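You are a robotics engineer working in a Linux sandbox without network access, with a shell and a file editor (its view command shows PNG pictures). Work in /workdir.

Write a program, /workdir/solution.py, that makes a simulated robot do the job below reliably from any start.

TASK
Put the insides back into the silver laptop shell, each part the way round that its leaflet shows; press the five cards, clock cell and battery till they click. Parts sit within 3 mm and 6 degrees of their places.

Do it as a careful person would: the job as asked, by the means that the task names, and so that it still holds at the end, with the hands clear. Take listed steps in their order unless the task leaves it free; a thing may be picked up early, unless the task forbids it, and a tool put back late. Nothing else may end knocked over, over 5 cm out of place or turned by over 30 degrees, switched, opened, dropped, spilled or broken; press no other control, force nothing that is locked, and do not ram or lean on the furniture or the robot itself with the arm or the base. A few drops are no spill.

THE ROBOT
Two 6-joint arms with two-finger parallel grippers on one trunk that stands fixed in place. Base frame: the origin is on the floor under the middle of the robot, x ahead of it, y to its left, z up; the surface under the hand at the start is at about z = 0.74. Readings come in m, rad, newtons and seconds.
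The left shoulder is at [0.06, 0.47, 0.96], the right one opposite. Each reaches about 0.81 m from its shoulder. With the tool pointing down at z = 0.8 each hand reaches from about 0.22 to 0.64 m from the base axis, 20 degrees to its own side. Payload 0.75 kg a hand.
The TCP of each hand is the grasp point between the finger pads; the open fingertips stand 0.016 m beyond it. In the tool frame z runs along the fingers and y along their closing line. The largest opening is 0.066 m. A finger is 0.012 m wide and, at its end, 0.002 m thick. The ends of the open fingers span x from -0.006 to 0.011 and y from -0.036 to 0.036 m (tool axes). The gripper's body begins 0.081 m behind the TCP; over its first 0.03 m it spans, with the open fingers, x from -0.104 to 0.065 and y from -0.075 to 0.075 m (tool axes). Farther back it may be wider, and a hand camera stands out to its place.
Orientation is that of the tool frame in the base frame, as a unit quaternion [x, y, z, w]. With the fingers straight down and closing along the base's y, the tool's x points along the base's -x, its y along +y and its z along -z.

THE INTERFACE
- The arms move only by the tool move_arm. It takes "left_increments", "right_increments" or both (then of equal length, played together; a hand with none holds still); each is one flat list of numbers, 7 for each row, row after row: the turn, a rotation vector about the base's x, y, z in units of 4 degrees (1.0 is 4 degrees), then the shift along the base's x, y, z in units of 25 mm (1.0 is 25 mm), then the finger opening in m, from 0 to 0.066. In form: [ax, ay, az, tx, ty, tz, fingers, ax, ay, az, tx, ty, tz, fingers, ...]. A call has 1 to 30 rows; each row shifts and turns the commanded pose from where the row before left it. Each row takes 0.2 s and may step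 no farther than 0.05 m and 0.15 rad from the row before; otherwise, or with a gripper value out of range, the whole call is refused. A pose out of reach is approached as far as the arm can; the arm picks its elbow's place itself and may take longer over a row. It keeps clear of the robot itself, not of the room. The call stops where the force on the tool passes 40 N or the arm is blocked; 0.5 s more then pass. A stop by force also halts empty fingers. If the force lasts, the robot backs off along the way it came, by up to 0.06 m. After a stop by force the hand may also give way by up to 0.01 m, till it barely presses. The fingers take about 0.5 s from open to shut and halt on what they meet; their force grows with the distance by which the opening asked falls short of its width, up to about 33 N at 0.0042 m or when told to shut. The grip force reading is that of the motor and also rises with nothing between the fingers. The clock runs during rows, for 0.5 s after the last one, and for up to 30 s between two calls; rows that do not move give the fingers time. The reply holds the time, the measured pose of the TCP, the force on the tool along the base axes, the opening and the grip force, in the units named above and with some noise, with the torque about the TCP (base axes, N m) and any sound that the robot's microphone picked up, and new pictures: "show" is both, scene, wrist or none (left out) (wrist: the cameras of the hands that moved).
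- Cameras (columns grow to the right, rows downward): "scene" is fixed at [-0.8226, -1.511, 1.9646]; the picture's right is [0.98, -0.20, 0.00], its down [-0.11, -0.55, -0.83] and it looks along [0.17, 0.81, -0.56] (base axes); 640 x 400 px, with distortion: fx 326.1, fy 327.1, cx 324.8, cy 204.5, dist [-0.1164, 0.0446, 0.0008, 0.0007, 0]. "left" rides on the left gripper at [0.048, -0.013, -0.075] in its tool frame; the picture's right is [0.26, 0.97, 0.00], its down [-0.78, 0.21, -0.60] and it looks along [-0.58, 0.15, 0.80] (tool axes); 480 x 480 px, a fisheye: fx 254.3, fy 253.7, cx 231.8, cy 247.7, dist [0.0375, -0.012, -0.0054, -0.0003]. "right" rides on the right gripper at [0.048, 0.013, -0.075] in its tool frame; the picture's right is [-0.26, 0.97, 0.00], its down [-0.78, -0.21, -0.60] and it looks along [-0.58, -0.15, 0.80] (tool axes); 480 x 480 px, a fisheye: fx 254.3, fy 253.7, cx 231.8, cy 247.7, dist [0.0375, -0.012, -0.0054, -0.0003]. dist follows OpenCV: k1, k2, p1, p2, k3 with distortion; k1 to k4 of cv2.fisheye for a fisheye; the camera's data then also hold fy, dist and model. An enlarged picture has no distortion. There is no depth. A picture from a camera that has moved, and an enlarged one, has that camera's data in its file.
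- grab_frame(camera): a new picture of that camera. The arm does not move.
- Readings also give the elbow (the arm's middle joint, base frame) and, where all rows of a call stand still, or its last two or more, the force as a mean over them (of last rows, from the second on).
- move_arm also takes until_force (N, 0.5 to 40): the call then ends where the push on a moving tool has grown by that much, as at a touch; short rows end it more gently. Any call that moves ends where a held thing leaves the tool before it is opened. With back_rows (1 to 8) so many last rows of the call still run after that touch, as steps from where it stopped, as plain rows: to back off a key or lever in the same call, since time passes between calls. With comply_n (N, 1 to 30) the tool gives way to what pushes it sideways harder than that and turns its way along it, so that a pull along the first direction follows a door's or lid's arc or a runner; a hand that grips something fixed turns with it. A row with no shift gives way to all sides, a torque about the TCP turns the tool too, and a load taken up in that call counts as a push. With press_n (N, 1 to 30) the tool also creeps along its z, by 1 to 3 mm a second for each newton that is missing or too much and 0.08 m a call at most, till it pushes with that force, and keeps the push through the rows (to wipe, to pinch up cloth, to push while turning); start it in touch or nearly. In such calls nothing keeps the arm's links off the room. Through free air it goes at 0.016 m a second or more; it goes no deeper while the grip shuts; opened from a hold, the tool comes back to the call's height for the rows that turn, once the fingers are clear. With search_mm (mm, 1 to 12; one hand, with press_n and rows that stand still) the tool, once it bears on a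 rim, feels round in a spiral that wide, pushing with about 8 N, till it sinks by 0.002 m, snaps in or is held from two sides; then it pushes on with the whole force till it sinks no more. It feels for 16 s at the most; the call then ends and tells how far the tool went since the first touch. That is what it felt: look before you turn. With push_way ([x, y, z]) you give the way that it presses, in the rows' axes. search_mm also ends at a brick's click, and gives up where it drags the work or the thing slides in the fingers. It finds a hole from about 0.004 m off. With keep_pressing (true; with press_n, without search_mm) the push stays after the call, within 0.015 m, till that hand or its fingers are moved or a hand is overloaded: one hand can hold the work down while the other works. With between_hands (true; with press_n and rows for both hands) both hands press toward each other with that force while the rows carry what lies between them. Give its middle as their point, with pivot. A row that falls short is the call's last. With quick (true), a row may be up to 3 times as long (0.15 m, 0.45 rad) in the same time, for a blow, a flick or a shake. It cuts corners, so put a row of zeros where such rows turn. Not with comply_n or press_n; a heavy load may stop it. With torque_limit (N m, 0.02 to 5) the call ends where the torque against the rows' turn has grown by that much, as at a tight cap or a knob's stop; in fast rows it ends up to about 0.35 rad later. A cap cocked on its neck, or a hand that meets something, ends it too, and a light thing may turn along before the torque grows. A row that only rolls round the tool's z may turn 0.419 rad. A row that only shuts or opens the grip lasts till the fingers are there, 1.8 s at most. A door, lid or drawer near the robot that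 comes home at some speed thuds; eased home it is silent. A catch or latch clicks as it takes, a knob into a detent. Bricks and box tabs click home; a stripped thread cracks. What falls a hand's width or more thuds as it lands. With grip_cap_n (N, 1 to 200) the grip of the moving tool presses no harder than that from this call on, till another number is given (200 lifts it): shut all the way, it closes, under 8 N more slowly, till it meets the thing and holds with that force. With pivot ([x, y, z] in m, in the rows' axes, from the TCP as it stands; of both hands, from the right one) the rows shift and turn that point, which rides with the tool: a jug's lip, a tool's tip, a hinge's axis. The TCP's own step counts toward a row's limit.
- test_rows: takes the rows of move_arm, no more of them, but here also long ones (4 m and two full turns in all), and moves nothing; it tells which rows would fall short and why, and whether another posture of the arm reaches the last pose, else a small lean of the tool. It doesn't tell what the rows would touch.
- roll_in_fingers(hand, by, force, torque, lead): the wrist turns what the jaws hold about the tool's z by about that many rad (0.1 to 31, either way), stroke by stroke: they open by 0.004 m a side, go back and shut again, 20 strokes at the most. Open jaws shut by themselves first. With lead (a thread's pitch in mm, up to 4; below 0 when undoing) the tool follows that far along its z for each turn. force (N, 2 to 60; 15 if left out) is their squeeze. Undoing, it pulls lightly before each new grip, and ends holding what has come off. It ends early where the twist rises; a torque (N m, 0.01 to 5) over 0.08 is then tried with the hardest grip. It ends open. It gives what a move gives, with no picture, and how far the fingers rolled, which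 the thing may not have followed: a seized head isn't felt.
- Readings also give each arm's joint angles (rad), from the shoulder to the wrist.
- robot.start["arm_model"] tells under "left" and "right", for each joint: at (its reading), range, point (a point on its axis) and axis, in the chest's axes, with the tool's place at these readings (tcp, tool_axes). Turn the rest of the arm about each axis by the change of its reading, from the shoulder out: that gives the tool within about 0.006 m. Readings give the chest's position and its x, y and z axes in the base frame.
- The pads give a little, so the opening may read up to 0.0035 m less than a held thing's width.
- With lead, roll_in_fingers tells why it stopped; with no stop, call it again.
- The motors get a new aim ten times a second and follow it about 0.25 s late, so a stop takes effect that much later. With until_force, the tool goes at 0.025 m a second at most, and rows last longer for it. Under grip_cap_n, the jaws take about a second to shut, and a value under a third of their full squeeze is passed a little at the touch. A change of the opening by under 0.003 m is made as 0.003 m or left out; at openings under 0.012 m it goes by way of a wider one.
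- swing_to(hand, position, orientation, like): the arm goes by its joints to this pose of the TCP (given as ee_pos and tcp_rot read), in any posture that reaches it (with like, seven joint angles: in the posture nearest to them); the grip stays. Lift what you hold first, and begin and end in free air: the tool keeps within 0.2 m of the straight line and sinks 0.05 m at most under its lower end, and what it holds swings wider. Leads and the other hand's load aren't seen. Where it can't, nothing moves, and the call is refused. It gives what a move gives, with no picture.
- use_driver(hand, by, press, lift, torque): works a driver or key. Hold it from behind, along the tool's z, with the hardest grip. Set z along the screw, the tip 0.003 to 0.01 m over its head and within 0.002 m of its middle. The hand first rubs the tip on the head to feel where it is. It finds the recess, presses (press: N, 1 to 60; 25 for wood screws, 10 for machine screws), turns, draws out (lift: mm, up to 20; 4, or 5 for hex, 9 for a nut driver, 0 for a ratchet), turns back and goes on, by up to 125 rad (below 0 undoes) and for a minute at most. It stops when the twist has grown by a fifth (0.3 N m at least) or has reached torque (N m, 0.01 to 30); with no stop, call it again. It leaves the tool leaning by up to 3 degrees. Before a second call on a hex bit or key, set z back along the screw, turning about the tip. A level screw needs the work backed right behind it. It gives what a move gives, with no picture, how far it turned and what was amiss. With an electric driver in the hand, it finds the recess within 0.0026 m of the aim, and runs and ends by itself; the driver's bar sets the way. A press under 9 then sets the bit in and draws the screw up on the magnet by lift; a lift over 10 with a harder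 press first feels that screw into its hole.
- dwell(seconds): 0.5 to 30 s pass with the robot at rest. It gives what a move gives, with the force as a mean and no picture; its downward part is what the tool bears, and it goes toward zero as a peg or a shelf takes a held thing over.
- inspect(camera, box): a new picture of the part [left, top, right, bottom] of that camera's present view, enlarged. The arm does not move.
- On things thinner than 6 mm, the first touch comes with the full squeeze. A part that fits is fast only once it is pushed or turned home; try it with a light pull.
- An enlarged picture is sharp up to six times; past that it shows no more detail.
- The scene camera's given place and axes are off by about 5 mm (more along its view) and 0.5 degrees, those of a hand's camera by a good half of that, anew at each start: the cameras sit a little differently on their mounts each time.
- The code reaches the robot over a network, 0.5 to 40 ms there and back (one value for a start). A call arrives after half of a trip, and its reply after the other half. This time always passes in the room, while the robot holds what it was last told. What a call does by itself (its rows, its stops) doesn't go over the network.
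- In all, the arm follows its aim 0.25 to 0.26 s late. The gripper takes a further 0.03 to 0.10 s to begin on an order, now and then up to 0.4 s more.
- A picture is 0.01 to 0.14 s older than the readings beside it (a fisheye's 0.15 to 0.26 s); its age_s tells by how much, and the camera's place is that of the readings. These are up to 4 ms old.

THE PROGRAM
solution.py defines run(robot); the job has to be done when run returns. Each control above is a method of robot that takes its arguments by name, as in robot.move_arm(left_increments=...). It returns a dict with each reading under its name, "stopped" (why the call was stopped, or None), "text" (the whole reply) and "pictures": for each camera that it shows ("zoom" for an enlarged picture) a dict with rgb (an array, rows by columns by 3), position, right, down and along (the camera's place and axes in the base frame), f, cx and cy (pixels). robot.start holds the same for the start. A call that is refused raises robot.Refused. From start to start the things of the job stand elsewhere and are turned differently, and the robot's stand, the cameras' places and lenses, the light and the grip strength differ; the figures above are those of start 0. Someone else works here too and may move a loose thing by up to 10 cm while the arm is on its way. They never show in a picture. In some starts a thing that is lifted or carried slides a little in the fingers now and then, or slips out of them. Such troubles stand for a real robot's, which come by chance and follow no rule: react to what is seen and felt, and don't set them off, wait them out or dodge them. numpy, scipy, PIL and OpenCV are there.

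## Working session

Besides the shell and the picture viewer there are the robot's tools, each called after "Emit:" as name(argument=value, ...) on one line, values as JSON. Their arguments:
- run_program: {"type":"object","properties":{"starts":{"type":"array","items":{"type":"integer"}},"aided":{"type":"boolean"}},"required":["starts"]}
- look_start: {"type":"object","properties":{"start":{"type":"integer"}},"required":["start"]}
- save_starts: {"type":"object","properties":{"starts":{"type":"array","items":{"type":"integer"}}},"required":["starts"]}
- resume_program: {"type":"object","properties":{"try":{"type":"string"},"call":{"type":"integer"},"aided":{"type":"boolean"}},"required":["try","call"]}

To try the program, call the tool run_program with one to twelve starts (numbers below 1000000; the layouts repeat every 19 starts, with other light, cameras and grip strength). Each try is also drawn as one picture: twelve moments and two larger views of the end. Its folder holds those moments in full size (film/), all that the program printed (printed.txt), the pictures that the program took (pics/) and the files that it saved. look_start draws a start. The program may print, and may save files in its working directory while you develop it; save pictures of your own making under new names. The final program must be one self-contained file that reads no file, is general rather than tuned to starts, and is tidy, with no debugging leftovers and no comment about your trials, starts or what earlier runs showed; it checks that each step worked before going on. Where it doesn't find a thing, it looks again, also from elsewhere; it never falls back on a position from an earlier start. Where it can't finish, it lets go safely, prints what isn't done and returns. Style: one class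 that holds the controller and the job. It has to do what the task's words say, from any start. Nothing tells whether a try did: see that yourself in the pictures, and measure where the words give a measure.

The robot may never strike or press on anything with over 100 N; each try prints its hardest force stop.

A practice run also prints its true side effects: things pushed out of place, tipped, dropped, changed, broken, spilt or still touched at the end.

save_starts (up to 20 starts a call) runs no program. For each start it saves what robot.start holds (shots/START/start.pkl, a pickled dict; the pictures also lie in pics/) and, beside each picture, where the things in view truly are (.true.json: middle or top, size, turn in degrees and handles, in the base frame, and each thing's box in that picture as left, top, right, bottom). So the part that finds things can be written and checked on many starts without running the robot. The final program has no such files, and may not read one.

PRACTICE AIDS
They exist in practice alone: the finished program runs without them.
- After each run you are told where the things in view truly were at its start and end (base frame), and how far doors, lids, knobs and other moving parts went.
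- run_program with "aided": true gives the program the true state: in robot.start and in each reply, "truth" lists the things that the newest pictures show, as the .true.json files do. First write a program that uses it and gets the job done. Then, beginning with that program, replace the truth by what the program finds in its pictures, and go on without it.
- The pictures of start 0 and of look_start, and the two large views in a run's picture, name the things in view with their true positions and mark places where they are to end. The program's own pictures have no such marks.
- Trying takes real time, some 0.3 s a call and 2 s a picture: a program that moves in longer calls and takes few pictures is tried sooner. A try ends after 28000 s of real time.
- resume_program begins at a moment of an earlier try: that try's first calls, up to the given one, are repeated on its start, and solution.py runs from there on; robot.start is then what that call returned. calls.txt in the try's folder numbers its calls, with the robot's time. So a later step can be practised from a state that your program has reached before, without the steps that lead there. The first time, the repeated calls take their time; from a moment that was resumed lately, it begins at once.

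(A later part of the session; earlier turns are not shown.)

```bash
cd /workdir && cat src/a_geom.py src/b_models.py
```

```text
from contextlib import suppress
from functools import cache
from heapq import heappop, heappush
from itertools import pairwise, product
from types import SimpleNamespace

import cv2
import numpy as np
from numpy.lib.stride_tricks import sliding_window_view
from scipy.ndimage import gaussian_filter1d
from scipy.optimize import least_squares
from scipy.spatial.transform import Rotation

MM = 1e-3
DEG = np.pi / 180
UP = np.array([0., 0., 1.])


def turn(vector):
    return cv2.Rodrigues(np.asarray(vector, float))[0]


def turn_vector(matrix):
    return Rotation.from_matrix(matrix[:3, :3]).as_rotvec()


def pose(position=(0, 0, 0), rotation=None):
    matrix = np.eye(4)
    matrix[:3, 3] = position
    if rotation is not None:
        matrix[:3, :3] = rotation
    return matrix


def flat(x, y, z, yaw=0.):
    return pose((x, y, z), turn(UP * yaw))


def inverse(matrix):
    return pose(-matrix[:3, 3] @ matrix[:3, :3], matrix[:3, :3].T)


def apply(matrix, points):
    """Points moved by a pose, or by each of many poses."""
    origin = matrix[:3, 3] if matrix.ndim == 2 else matrix[..., None, :3, 3]
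    return np.asarray(points) @ np.swapaxes(matrix[..., :3, :3], -1, -2) + origin


def shifted(matrix, shift):
    return pose(matrix[:3, 3] + shift, matrix[:3, :3])


def nudged(matrix, step):
    """The pose moved by a shift and a turn about its own origin, both in the outer axes."""
    return pose(matrix[:3, 3] + step[:3], turn(step[3:]) @ matrix[:3, :3])


def squared(matrix):
    """A pose rid of the rounding errors of many products."""
    return pose(matrix[:3, 3], turn(turn_vector(matrix)))


def difference(goal, start):
    return np.r_[goal[:3, 3] - start[:3, 3], turn_vector(goal[:3, :3] @ start[:3, :3].T)]


def yaw_of(matrix):
    return np.arctan2(matrix[1, 0] - matrix[0, 1], matrix[0, 0] + matrix[1, 1])


def wrap(angle):
    return (angle + np.pi) % (2 * np.pi) - np.pi


def norm(vector):
    return np.linalg.norm(vector, axis=-1)


def unit(vector):
    return vector / np.maximum(norm(vector), 1e-12)[..., None]


def tool_axes(heading, lean=0., roll=0.):
    """Tool rotation: fingers down, leaning toward `heading`, closing across it."""
    return turn(UP * heading) @ turn([0, -lean, 0]) @ turn([roll, 0, 0]) @ np.diag([-1., 1., -1.])


# Arm geometry. Joint angles are those of the right arm; the left arm's are mirrored on reading.
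HANDS = ('left', 'right')
SHOULDER = {'left': np.array([.06, .47, .96]), 'right': np.array([.06, -.47, .96])}
MIRROR = {'left': np.array([-1, 1, 1, -1, 1, -1]), 'right': np.ones(6)}
UPPER_ARM, CRANK, FOREARM, HAND = np.hypot(.3, .06), np.arctan2(.06, .3), .3, .1995
LOW = np.array([-1.9, -1.815, CRANK + .23, -2.5, .18, -3.054])
HIGH = np.array([1.9, 1.222, 3.107, 2.5, 2.199, 3.054])
FLANGE = np.array([[0., 0, 1], [0, 1, 0], [-1, 0, 0]])


def forward(hand, q):
    """Tool pose and Jacobian at the joint angles q."""
    waist = turn([0, 0, q[0]])
    elbow = SHOULDER[hand] + UPPER_ARM * waist @ [np.sin(q[1] + CRANK), 0, np.cos(q[1] + CRANK)]
    forearm = waist @ turn([0, q[1] + q[2] - np.pi / 2, 0])
    wrist = elbow + FOREARM * forearm[:, 0]
    palm = forearm @ turn([q[3], 0, 0]) @ turn([0, q[4], 0])
    tcp = wrist + HAND * palm[:, 0]
    axes = np.array([UP, waist[:, 1], waist[:, 1], forearm[:, 0], palm[:, 1], palm[:, 0]])
    points = np.array([SHOULDER[hand], SHOULDER[hand], elbow, wrist, wrist, wrist])
    jacobian = np.vstack([np.cross(axes, tcp - points).T, axes.T])
    return pose(tcp, palm @ turn([q[5], 0, 0]) @ FLANGE), jacobian


def backward(hand, tool, near=None):
    """Joint angles of one or many tool poses, with the wrist bent down (or as at `near`); NaN beyond reach."""
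    x, y, z = np.moveaxis(tool[..., :3, 3] - HAND * tool[..., :3, 2] - SHOULDER[hand], -1, 0)
    bend = (x * x + y * y + z * z - UPPER_ARM ** 2 - FOREARM ** 2) / (2 * UPPER_ARM * FOREARM)
    bend = np.arccos(np.where(np.abs(bend) <= 1, bend, np.nan))
    waist = np.arctan2(y, x)
    upper = np.arctan2(np.hypot(x, y), z) - np.arctan2(FOREARM * np.sin(bend), UPPER_ARM + FOREARM * np.cos(bend))
    along = np.stack([np.sin(upper + bend) * np.cos(waist), np.sin(upper + bend) * np.sin(waist), np.cos(upper + bend)], -1)
    across = np.stack([-np.sin(waist), np.cos(waist), 0 * waist], -1)
    rest = np.stack([along, across, np.cross(along, across)], -2) @ tool[..., :3, :3] @ FLANGE.T
    q = np.stack([waist, upper - CRANK, bend + CRANK, np.arctan2(rest[..., 1, 0], -rest[..., 2, 0]),
                  np.arccos(np.clip(rest[..., 0, 0], -1, 1)), np.arctan2(rest[..., 0, 1], rest[..., 0, 2])], -1)
    if near is not None and abs(wrap(q[3] - near[3])) > np.pi / 2 and q[4] + near[4] < .8:
        q[3:] = wrap(q[3] + np.pi), -q[4], wrap(q[5] + np.pi)
    return q


def leeway(q):
    """How far joint angles stay from their limits and from a stretched elbow or wrist; negative beyond."""
    return np.nan_to_num(np.minimum(q - LOW, HIGH - q).min(-1), nan=-1)


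STIFFNESS = np.array([43., 265, 227, 78, 37, 10.4])


def slack(hand, q):
    """Where the joints' aims lie from their angles: the sag, and half the width of the friction band."""
    tool, jacobian = forward(hand, q)
    lever = np.cross(tool[:3, 2], jacobian[3:].T)[:, 2]
    forearm = np.sin(q[1] + q[2])
    shoulder = 15 * np.sin(q[1] + CRANK) + 12 * forearm + 5 * lever[1]
    sag = -np.array([0, shoulder, 10 * forearm + 3 * lever[2], 0, 4 * lever[4], 0])
    return sag * 1e-3, np.array([3.8, 1.5 + .44 * abs(shoulder), 5, 1.5, 1, 4]) * 1e-3
# What the things look like: upright prisms, in mm, each in its own frame with z = 0 at its underside.
COLOURS = {
    'soot': (27, 27, 26), 'black': (58, 58, 57), 'grey': (127, 125, 123), 'silver': (159, 155, 148), 'steel': (162, 167, 169),
    'metal': (182, 181, 174), 'chrome': (211, 208, 203), 'white': (228, 227, 223), 'cream': (224, 220, 196),
    'brass': (160, 156, 132), 'tan': (125, 110, 95), 'gold': (175, 150, 85), 'yellow': (232, 193, 62), 'copper': (165, 101, 60), 'red': (152, 78, 75),
    'rose': (161, 71, 92), 'pink': (209, 154, 161), 'green': (68, 115, 76), 'blue': (70, 101, 142), 'mat': (82, 115, 142)}


def prism(points, low, high, colour):
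    return [SimpleNamespace(outline=np.array(points, float) * MM, low=low * MM, high=high * MM, colour=colour)]


def box(x, y, length, width, low, high, colour, radius=0):
    angles = (np.arange(4)[:, None] + ([.1, .5, .9] if radius else [.5])).ravel() * np.pi / 2
    rays = np.c_[np.cos(angles), np.sin(angles)]
    return prism((x, y) + np.sign(rays) * (length / 2 - radius, width / 2 - radius) + rays * radius, low, high, colour)


def oval(x, y, length, width, low, high, colour):
    angles = np.arange(24) * np.pi / 12
    return prism(np.c_[x + np.cos(angles) * length / 2, y + np.sin(angles) * width / 2], low, high, colour)


def disc(x, y, diameter, low, high, colour):
    return oval(x, y, diameter, diameter, low, high, colour)


def bar(start, end, width, low, high, colour):
    along = unit(np.subtract(end, start, dtype=float)) * width / 2
    across = np.array([-along[1], along[0]])
    return prism([start - across, end - across, end + across, start + across], low, high, colour)


def pocket(x, y, length, width, arm, thick, low, high, colour):
    """Four corner brackets round an opening."""
    return join(box(x + i * (length + thick - arm) / 2, y + j * (width + thick) / 2, arm + thick, thick, low, high, colour)
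                + box(x + i * (length + thick) / 2, y + j * (width - arm) / 2, thick, arm, low, high, colour)
                for i in SIDES for j in SIDES)


def moved(solids, place):
    return join(prism(apply(place, level(solid, 0))[:, :2] / MM, *(place[2, 3] + np.array([solid.low, solid.high])) / MM, solid.colour)
                for solid in solids)


def join(groups):
    return [solid for group in groups for solid in group]


SIDES = (-1, 1)
SHAPES = {
    'shell': (
        box(0, 0, 370, 245, 1, 4, 'silver')
        + box(0, 121.3, 370, 2.4, 4, 15.5, 'steel') + box(-183.8, 0, 2.4, 245, 4, 15.5, 'steel')
        + box(-28, -121.3, 314, 2.4, 4, 15.5, 'steel') + box(165, -121.3, 40, 2.4, 4, 15.5, 'steel')
        + box(183.8, 94.7, 2.4, 55.6, 4, 15.5, 'steel')
        + join(disc(x, y, 8, 4, 7.8, 'black') + disc(x, y, 4.8, 7.8, 7.8, 'gold') for x, y in (
            (-88, 58.8), (-30, 31.8), (43, 58.8), (27, 21.8), (-40.1, -35.2), (27, -66.2), (-40.1, -88.2), (-88, -110.2)))
        + join(disc(x, y, 8, 4, 7.8, 'black') + disc(x, y, 3.4, 7.8, 13, 'gold') for x, y in ((-88, -8.2), (43, -110.2)))
        + join(disc(-105, y, 3.5, 4, 14.7, 'gold') for y in (54.8, 8.8))
        + join(box(i * 162.5, 96.1, 36.8, 38.6, 4, 9.8, 'black') + pocket(i * 122, 96, 25.2, 39.2, 6, 2.1, 4, 9.4, 'black')
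               + join(disc(i * 151, 96.1 + j * 12, 3.3, 9.8, 15.5, 'gold') for j in SIDES) for i in SIDES)
        + pocket(0, 94.8, 205.4, 45.3, 10, 2.1, 4, 12.3, 'black') + box(50, 70.1, 25.3, 3.7, 4, 11.8, 'black')
        + pocket(-143, -66.2, 71.2, 101.2, 10, 2.3, 4, 9.5, 'black') + box(-143, -12.5, 40, 5.8, 4, 10.8, 'black')
        + pocket(92, -92.1, 61.2, 43.2, 6, 2.2, 4, 8.3, 'black')
        + pocket(164, -92.1, 27.2, 43.2, 6, 2.2, 4, 8.3, 'black')
        + pocket(136.6, -108.2, 13.3, 17.3, 3.2, 2, 4, 8.7, 'black')
        + join(box(118.1, 1.9 + j * 64.8, 123.4, 2.3, 4, 11.2, 'black') + box(63, 1.9 + j * 64.8, 14, 2.3, 11.2, 17.5, 'black')
               + box(63, 1.9 + j * 62.5, 14, 7, 17.5, 19, 'metal') for j in SIDES)
        + box(54.2, 1.9, 4.4, 43.7, 4, 13.6, 'black')),
    'board': (
        box(0, -.1, 145, 183, 0, 1.8, 'blue') + box(0, 0, 26, 26, 1.8, 16, 'soot')
        + join(disc(x, y, 9.1, 1.8, 1.8, 'copper') + disc(x, y, 4.6, 1.8, 1.8, 'blue') for x, y in ((-65.5, 17.2), (65.5, -85)))
        + box(-35.5, 57.4, 42.2, 42.2, 1.8, 5.1, 'rose') + pocket(-35.5, 57.4, 36.2, 36.2, 5.2, 2.2, 5.1, 7.2, 'rose')
        + join(disc(-35.5, 57.4 + j * 27, 8, 1.8, 8.2, 'grey') + disc(-35.5, 57.4 + j * 27, 2.8, 8.2, 15, 'grey') for j in SIDES)
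        + join(box(x, y, length - 5, width - 5, 1.8, 5.1, 'black') + pocket(x, y, length + .8, width + .8, 3.9, 2.3, 1.8, 7.9, 'cream')
               + box(x - length / 2 - 2.6, y, 4.4, width - 9, 1.8, 5.6, 'white') for x, y, length, width in (
                   (6.7, 57.4, 22, 42), (49.8, 47.5, 30, 68), (49.8, -40.8, 30, 68), (-41.5, -16.8, 30, 27), (-41.5, -63, 26, 22)))
        + disc(2.7, -63, 25.3, 1.8, 4.5, 'cream') + box(2.7, -63, 3.8, 11.8, 4.5, 4.5, 'gold')
        + join(disc(2.7 + i * 8.3, -63 + j * 8.3, 2.4, 4.5, 7.5, 'cream') for i in SIDES for j in SIDES)
        + join(box(x, y, 6.8, 6.8, 1.8, 5.1, 'grey') for x, y in ((-65.5, 63.5), (-65.5, 51.5), (-65.5, 39.5), (-47.5, 17.3)))),
    'chip': (
        box(0, 0, 34.8, 34.8, 0, 1.4, 'green') + box(0, 0, 12.5, 11, 1.4, 1.6, 'grey') + box(-1, 14, 16, 5, 1.4, 1.4, 'black')
        + box(-4, -15.2, 3, 3, 1.4, 1.4, 'white') + prism([(-16.7, 16.7), (-16.7, 14.2), (-14.2, 16.7)], 1.4, 1.4, 'gold')),
    'memory': (
        box(0, 0, 30, 68, 0, 1.4, 'green') + box(-13.3, 0, 3, 63, 1.4, 1.4, 'gold')
        + join(box(3, j * y, 13.8, 12, 1.4, 2.8, 'black') for y in (8, 24) for j in SIDES) + box(4, 0, 9.1, 34.2, 2.8, 2.8, 'white')),
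    'storage': (
        box(0, 0, 22, 42, 0, 1.4, 'black') + box(-9.3, 0, 3, 37, 1.4, 1.4, 'gold')
        + box(2, 0, 14, 36, 1.4, 3, 'black') + box(2, 0, 10.1, 33.1, 3, 3, 'white')),
    'modem': (
        box(0, 0, 26, 22, 0, 1.4, 'red') + box(-11.3, 0, 3, 17, 1.4, 1.4, 'gold')
        + box(2, 0, 18, 16, 1.4, 3, 'black') + box(2, 0, 14.1, 13.2, 3, 3, 'white')),
    'radio': (
        box(0, 0, 30, 27, 0, 1.4, 'green') + box(-13.3, 0, 3, 22, 1.4, 1.4, 'gold') + box(2, 0, 21.8, 20.8, 1.4, 3, 'chrome')),
    'cell': disc(0, 0, 20, 0, 3.2, 'metal'),
    'blower': (
        box(0, 0, 60, 60, 0, 10, 'black', 5) + disc(-2, 0, 17.3, 10, 10, 'white') + box(-27, 0, 5, 50.4, 10, 10, 'yellow')),
    'reader': (
        box(0, 0, 60, 42, 0, 1.4, 'green') + box(0, -4, 53.8, 32.8, 1.4, 8, 'chrome') + box(12, 16.8, 22, 4.8, 1.4, 4.4, 'cream')
        + join(box(x, -4, 4.8, 13.8, 8, 8, 'black') for x in (-16, 0, 16))),
    'port': (
        box(0, 0, 26, 42, 0, 1.4, 'green') + box(-9, 0, 4, 16, 1.4, 4.2, 'cream')
        + join(box(5, j * 10, 15, 14, 1.4, 8, 'chrome') for j in SIDES)),
    'jack': box(0, 0, 12, 16, 0, 14.4, 'yellow', 1) + box(0, -5, 9, 3.9, 15, 15, 'black'),
    'speaker': box(0, 0, 24, 38, 0, 11.4, 'black', 3.3) + box(0, 0, 9.1, 19.1, 12.3, 12.3, 'chrome', 4.4),
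    'hinge': (
        box(0, 0, 34, 38, 0, 2, 'brass', 3) + join(disc(-10, j * 12, 5, 2, 2, 'black') for j in SIDES)
        + box(1.5, 0, 15, 7.8, 9, 9, 'tan') + box(3, 0, 3.8, 11.8, 2, 12.6, 'brass') + box(12, 0, 5.3, 11.3, 6, 51.9, 'steel')),
    'caddy': (
        box(0, 0, 70, 100, 0, 9, 'black') + box(0, -2, 69, 95.2, 9.4, 9.4, 'chrome') + box(0, 48, 36, 3.2, 9, 9, 'gold')
        + disc(0, 31, 15.7, 9.4, 9.4, 'grey') + disc(0, 31, 12.8, 9.4, 9.4, 'chrome') + box(0, -12, 56, 58, 9.4, 9.4, 'white')),
    'drive': (
        box(1.3, 0, 126, 125.5, 0, 13, 'steel') + box(-63, 0, 2.8, 128, 0, 13.5, 'black') + box(3.4, 0, 62, 46, 13, 13, 'white')),
    'upright caddy': box(-.3, 0, 8.8, 100, 0, 70, 'black') + box(4.4, -2, .6, 95.2, .5, 69.5, 'chrome'),
    'upright drive': box(0, 0, 13, 125.5, 0, 126, 'steel') + box(0, 0, 13.5, 128, 126, 128.7, 'black'),
    'battery': (
        box(0, 0, 204, 44.3, 0, 16, 'black', 4) + box(-24.2, 0, 84.3, 28.2, 18, 18, 'white') + box(50.8, -18, 26, 5.2, 18, 18, 'yellow')),
    'pipe': (
        box(-59, -1, 15, 60, 0, 11.5, 'copper') + box(56, 0, 28, 28, 7.5, 10.5, 'copper') + box(56, 0, 13.7, 66, 10.5, 11.8, 'steel')
        + join(disc(56, j * 27, 4.4, 11.8, 11.8, 'black') for j in SIDES)
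        + join(bar(start, end, 7.7, 11.5, 14.2, 'copper') for start, end in pairwise(
            ((-59, -30.4), (-59, 20.8), (-51, 28), (-.6, 28), (9.1, 21.3), (23.1, 4.1), (34, 0), (69, 0))))),
}
FINGER = MM * np.array([(5, .2, 0), (-5, .2, 0), (5, 2, 0), (-5, 2, 0), (-40, 9, -95), (-40, 46, -95), (23, 9, -95), (23, 46, -95)])


def fingers(tip, gap, margin=0.):
    """The corners of both fingers."""
    grown = (FINGER[:, None] + margin * np.array([(1, 1, 1), (1, -1, 1), (-1, -1, 1), (-1, 1, 1)])).reshape(-1, 3)
    return [apply(tip, (grown + (0, gap / 2, 0)) * (1, side, 1)) for side in SIDES]


def finger_skin():
    """Points on the surface of one finger, close together at its end."""
    rings = []
    for depth in (0, 2, 5, 9, 14, 20, 28, 38, 50, 62, 80):
        across = np.linspace(-5 - .37 * depth, 5 + .19 * depth + 4 * (depth > 40), 7)
        inner, outer = .2 + .1 * depth, 2 + .45 * depth
        rings += [(x, y, -depth) for x in across for y in (inner, outer)] + [(x, (inner + outer) / 2, -depth) for x in across[[0, -1]]]
    return MM * np.array(rings)


SKIN = finger_skin()
BODY = MM * np.array([(x, y, z) for x in np.linspace(-107, 62, 7) for y in np.linspace(-75, 75, 5) for z in (-97, -127)])


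def gripper(gap):
    return np.vstack([(SKIN + (0, gap / 2, 0)) * (1, side, 1) for side in SIDES] + [BODY])


def clearance(points, things, most=.012):
    """The least distance, up to `most`, from each set of points to the things."""
    flat_points = points.reshape(-1, 3)
    least = np.full(len(flat_points), most)
    for thing in things:
        hull = apply(thing.pose, corners(thing.solids))
        near = np.flatnonzero(np.all((flat_points < hull.max(0) + most) & (flat_points > hull.min(0) - (most, most, 1)), 1))
        local = apply(inverse(thing.pose), flat_points[near])
        for solid in thing.solids if len(near) else []:
            close = np.all((local[:, :2] > solid.outline.min(0) - most) & (local[:, :2] < solid.outline.max(0) + most), 1)
            close &= local[:, 2] < solid.high + most
            normals = unit(np.roll(solid.outline, -1, 0) - solid.outline) @ [[0, -1], [1, 0]]
            aside = (local[close, :2] @ normals.T - (solid.outline * normals).sum(1)).max(1)
            least[near[close]] = np.minimum(least[near[close]], np.maximum(aside, local[close, 2] - solid.high))
    return least.reshape(points.shape[:-1]).min(-1)


# The leaflet's steps: each part, what it sits on, and its place there (x, y, z in mm, turn in degrees).
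STEPS = (
    ('blower', 'shell', -128, 31.8, 4, 0), ('jack', 'shell', 136.6, -108.2, 4, 0), ('board', 'shell', -22.5, -25.3, 7.8, 0),
    ('chip', 'board', -35.5, 57.4, 5.6, 0), ('pipe', 'board', -91.5, 57.4, -2, 0),
    ('memory', 'board', 49.8, 47.5, 5.1, 0), ('memory', 'board', 49.8, -40.8, 5.1, 0), ('cell', 'board', 2.7, -63, 4.5, 0),
    ('modem', 'board', -41.5, -63, 5.1, 0), ('radio', 'board', -41.5, -16.8, 5.1, 0), ('storage', 'board', 6.7, 57.4, 5.1, 0),
    ('port', 'shell', 164, -92.1, 4, 0), ('reader', 'shell', 92, -92.1, 4, 0),
    ('caddy', 'shell', -143, -66.2, 4, 0), ('drive', 'shell', 120.7, 1.9, 4, 180),
    ('speaker', 'shell', -122, 96, 4, 0), ('speaker', 'shell', 122, 96, 4, 0), ('battery', 'shell', 0, 94.8, 4, 0),
    ('hinge', 'shell', -161, 96.1, 9.8, 180), ('hinge', 'shell', 161, 96.1, 9.8, 0))
CARDS = ('memory', 'storage', 'modem', 'radio')
THIN = (*CARDS, 'chip', 'cell')
CLICKING = (*CARDS, 'cell', 'battery')
UNDER = {**dict.fromkeys(THIN, ['board']), 'pipe': ['blower', 'chip']}
EQUAL_TURNS = {'speaker': (0, 180), 'cell': range(0, 360, 15)}
PEDESTAL = .0135

# The two hinges differ only in the mottling of their plates: this is the right one's less the left one's, along one side, 2 mm a cell.
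MOTTLING = np.array([[int(digit) - 4 for digit in row] for row in (
    '344344346434445', '223344357643456', '654465324653335', '555564113653213', '235455125564334')])

# Where to pinch each part: x, y, the closing line's direction, the width there, the fingertips' height, and a cost.
PINCHES = {
    'blower': [(0, y, 0, 60, 3, abs(y) / 20) for y in (-10, 0, 10)] + [(x, 0, 90, 60, 3, abs(x) / 20) for x in (-10, 0, 10)],
    'jack': [(0, 0, 0, 12, 6.5, 0), (0, 0, 90, 16, 6.5, .2)],
    'board': [(0, 0, 0, 26, 5, 0), (0, 0, 90, 26, 5, 0)],
    'chip': [(0, 0, 0, 34.8, -.6, 0), (0, 0, 90, 34.8, -.6, .2)],
    'pipe': [(-20, 28, 90, 7.7, 9.5, .2), (-10, 28, 90, 7.7, 9.5, 0), (16, 12.7, 39, 7.7, 9.5, .3)],
    'memory': [(0, y, 0, 30, -.3, abs(y) / 20) for y in (-12, 0, 12)],
    'storage': [(0, 0, 0, 22, -.3, .6), (0, 0, 90, 42, -.3, 0)],
    'modem': [(0, 0, 0, 26, -.3, .6), (0, 0, 90, 22, -.3, 0)],
    'radio': [(0, 0, 0, 30, -.3, .6), (0, 0, 90, 27, -.3, 0)],
    'cell': [(0, 0, direction, 20, .3, 0) for direction in range(0, 180, 30)],
    'port': [(5, 0, 90, 34, 2.5, 0), (5, -10, 0, 15, 4.6, .8), (5, 10, 0, 15, 4.6, .8)],
    'reader': [(0, -4, 0, 53.8, 2.5, .2), (-8, -4, 90, 32.8, 2.5, 0)],
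    'speaker': [(0, 0, 0, 24, 4, 0), (0, 0, 90, 38, 6, .1), (0, 0, 0, 24, 6, .2)],
    'battery': [(x, 0, 90, 44, z, abs(x) / 20 + (z < 7)) for x in (-20, -10, 0, 10, 20) for z in (2, 9.5)],
    'hinge': [(12, 0, 0, 6, 25, 0), (12, 0, 90, 12, 25, .2)],
    'upright caddy': [(0, 0, 0, 9.4, 48, 0)],
    'upright drive': [(0, 0, 0, 13, 104, 0)],
}
TOWING = {'battery': [(x, 0, 90, 44, 9.5, .5) for x in (-90, -70, -45, 45, 70, 90)]}

# The squeeze in N, the height of what guides a part into its place, and how far above its place it may be let go.
HANDLING = {kind: SimpleNamespace(squeeze=squeeze, rim=rim * MM, drop=drop * MM) for kinds, squeeze, rim, drop in (
    (CARDS, 12, 2.8, 1.6), (['chip'], 12, 1.8, 1.2), (['cell'], 10, 3, 1.3), (['blower'], 20, 10.7, 0), (['board'], 200, 5.2, 0),
    (['pipe'], 20, 6, 0), (['jack', 'port', 'reader'], 15, 4.7, 0), (['speaker', 'hinge'], 15, 5.7, 0),
    (['battery'], 200, 8.3, 4.5), (['upright caddy'], 200, 5.5, 0), (['upright drive'], 200, 7.2, 0)) for kind in kinds}


def footprint(solids, spacing=.008):
    """Points all over the underside of a shape's hull."""
    hull = cv2.convexHull(np.float32(corners(solids)[:, :2]))
    rim = [np.linspace(a, b, int(norm(b - a) / spacing * 2) + 1, endpoint=False) for a, b in pairwise([*hull[:, 0], hull[0, 0]])]
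    inner = [(x, y) for x in np.arange(-.12, .12, spacing) for y in np.arange(-.12, .12, spacing)
             if cv2.pointPolygonTest(hull, (x, y), False) > 0]
    return np.pad(np.vstack([*rim, inner]), ((0, 0), (0, 1)))


def ways(kind, tips, widths, costs, rough=False):
    """Grips in a part's own frame: fingertip poses, widths, costs and the points of the just opened gripper."""
    points = [apply(tip, gripper(width + 3 * MM)) + UP * HANDLING[kind].drop for tip, width in zip(tips, widths)]
    return SimpleNamespace(tips=np.array(tips), widths=np.array(widths), costs=np.array(costs), points=np.array(points),
                           rough=np.full(len(tips), rough))


@cache
def grips(kind, rough=False):
    """All ways to pinch a part. Rough ones may be askew to its sides, too flat for the camera or, to tow it, far off its middle."""
    found, pinches, askew = [], PINCHES[kind] + TOWING.get(kind, []) * rough, (-30, -15, 0, 15, 30) if rough else (0,)
    pad = MM * np.array([(x, 0, -depth) for x in np.linspace(-5, 5, 21) for depth in np.arange(0, 3, .5)])
    for (x, y, direction, width, height, cost), skew, side, lean in product(pinches, askew, SIDES, range(-36, 55 if rough else 37, 6)):
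        top = max(solid.high for solid in SHAPES[kind] if cv2.pointPolygonTest(np.float32(solid.outline), (x * MM, y * MM), True) > -.004)
        axes = tool_axes((direction + skew + 90 * side) * DEG, lean * DEG)
        points = pad @ axes.T
        z = height * MM - points[:, 2].min()
        middle = points[points[:, 2] + z < top].mean(0)
        width = width / np.cos(skew * DEG) + 14 * abs(np.tan(skew * DEG))
        found.append((pose((x * MM - middle[0], y * MM - middle[1], z), axes), width * MM, cost + (lean / 50) ** 2 + abs(skew) / 10))
    room = clearance(ways(kind, *zip(*found)).points, [SimpleNamespace(solids=SHAPES[kind], pose=np.eye(4))])
    return ways(kind, *zip(*(way for way, free in zip(found, room) if free > .3 * MM and way[1] < .062)), rough)


# The caddy and the drive are wider than the fingers open. Each is pushed till its foot, its +x end, meets the shell, is tipped up
# there, taken by its faces, set on its foot at a slant some way short of its place, lowered, and nudged home.
PLATES = {'caddy': MM * np.array([70, 100, 9.4]), 'drive': MM * np.array([128.7, 127, 13.2])}
SHORT = {'caddy': .0065, 'drive': .026}
SLANT = 45 * DEG
GYRATION = .6


def tipped(kind, angle):
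    """A plate tipped up about the lower edge of its foot."""
    foot = flat(PLATES[kind][0] / 2, 0, 0)
    return foot @ pose(rotation=turn([0, angle, 0])) @ inverse(foot)


def upright(kind):
    """The frame of a plate's upright shape in its own."""
    return pose(PLATES[kind] * (.5, 0, .5), turn([0, -np.pi / 2, 0]))


def halves(kind, side):
    """Half a plate's length and width when it is pushed toward one of its four sides, and the opening to push it with."""
    length, width = PLATES[kind][side % 2] / 2, PLATES[kind][1 - side % 2] / 2
    return length, width, np.minimum(2 * width - .018, .066)


@cache
def pushers(kind, heights, shut):
    """Poses of fingertips that push along x on a plate's edge at x = 0, some mm above its underside, and their costs.
    Open fingers push side by side, shut ones with the back of one of them."""
    tips, costs, ridges = [], [], np.linspace(FINGER[[2, 3]], FINGER[[7, 5]], 200).reshape(-1, 3)
    for height, heading, lean in product(heights, np.radians((90, -90) if shut else (0, 180)), range(-24, 49, 12)):
        axes = tool_axes(heading, lean * DEG)
        points = np.vstack([ridges, ridges * (1, -1, 1)]) @ axes.T
        z = height * MM - points[:, 2].min()
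        points = points[points[:, 2] + z < PLATES[kind][2]]
        tips.append(pose((-points[:, 0].max(), -points[:, 1].mean(), z), axes))
        costs.append(((lean - 12 * np.cos(heading)) / 30) ** 2 + (height - heights[0]) / 2)
    return np.array(tips), np.array(costs)


def lever_point(kind, angle, height):
    """Where a point on a plate's rear end gets to when the plate is tipped up with its foot against a stop."""
    length, _, thickness = PLATES[kind]
    return apply(tipped(kind, angle), (-length / 2, 0, height)) - (thickness * np.sin(angle), 0, 0)


@cache
def levers(kind, step):
    """Ways for the open fingers to tip a plate up by the pad of one of them, the tool rolling along for part of the way."""
    paths, costs = [], []
    for side, lean, follow in product(SIDES, (0, 15, 30, -15), (50, 40, 30)):
        paths.append([])
        for angle in np.radians(np.arange(0, 91, step)):
            axes = turn([0, min(angle, follow * DEG) - 14 * DEG, 0]) @ tool_axes(side * np.pi / 2, lean * DEG)
            point = lever_point(kind, angle, .003 + .005 * abs(np.sin(lean * DEG)))
            paths[-1].append(pose(point - side * axes[:, 1] * .033, axes))
        costs.append(abs(lean) / 20 + (50 - follow) / 10)
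    return np.array(paths), np.array(costs)


def twist(starts, ends):
    """The steady motion between places (x + i y, yaw) in the plane: the way in the mover's own axes, and the turn."""
    angle = wrap((ends - starts)[..., 1].real)
    return (ends - starts)[..., 0] * np.exp(-1j * (starts[..., 1] + angle / 2)) / np.sinc(angle / 2 / np.pi), angle


def glide(start, way, angle, shares):
    """The positions and headings, as complex numbers, at shares of a steady motion."""
    way, angle = way[..., None] * shares, angle[..., None] * shares
    return start[0] + way * np.exp(1j * (start[1] + angle / 2)) * np.sinc(angle / 2 / np.pi), np.exp(1j * (start[1] + angle))


def level_poses(positions, headings, z):
    matrices = np.tile(flat(0, 0, z), (len(positions), 1, 1))
    for column, values in ((0, headings), (1, 1j * headings), (3, positions)):
        matrices[:, 0, column], matrices[:, 1, column] = values.real, values.imag
    return matrices


def thrust(kind, way, angle):
    """How to push a plate through steady motions: toward which side, where across it, and how near that comes to slipping."""
    side = np.rint(np.angle(way) / np.pi * 2).astype(int) % 4
    way = way / 1j ** side + 1e-9
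    length, width, gap = halves(kind, side)
    across = -(GYRATION * (length ** 2 + width ** 2) * angle + length * way.imag) / way.real
    play = width - gap / 2 - .007
    return side, np.clip(across, -play, play), np.maximum(np.abs(way.imag / way.real) / .5, np.abs(across) / (width - .012))
```

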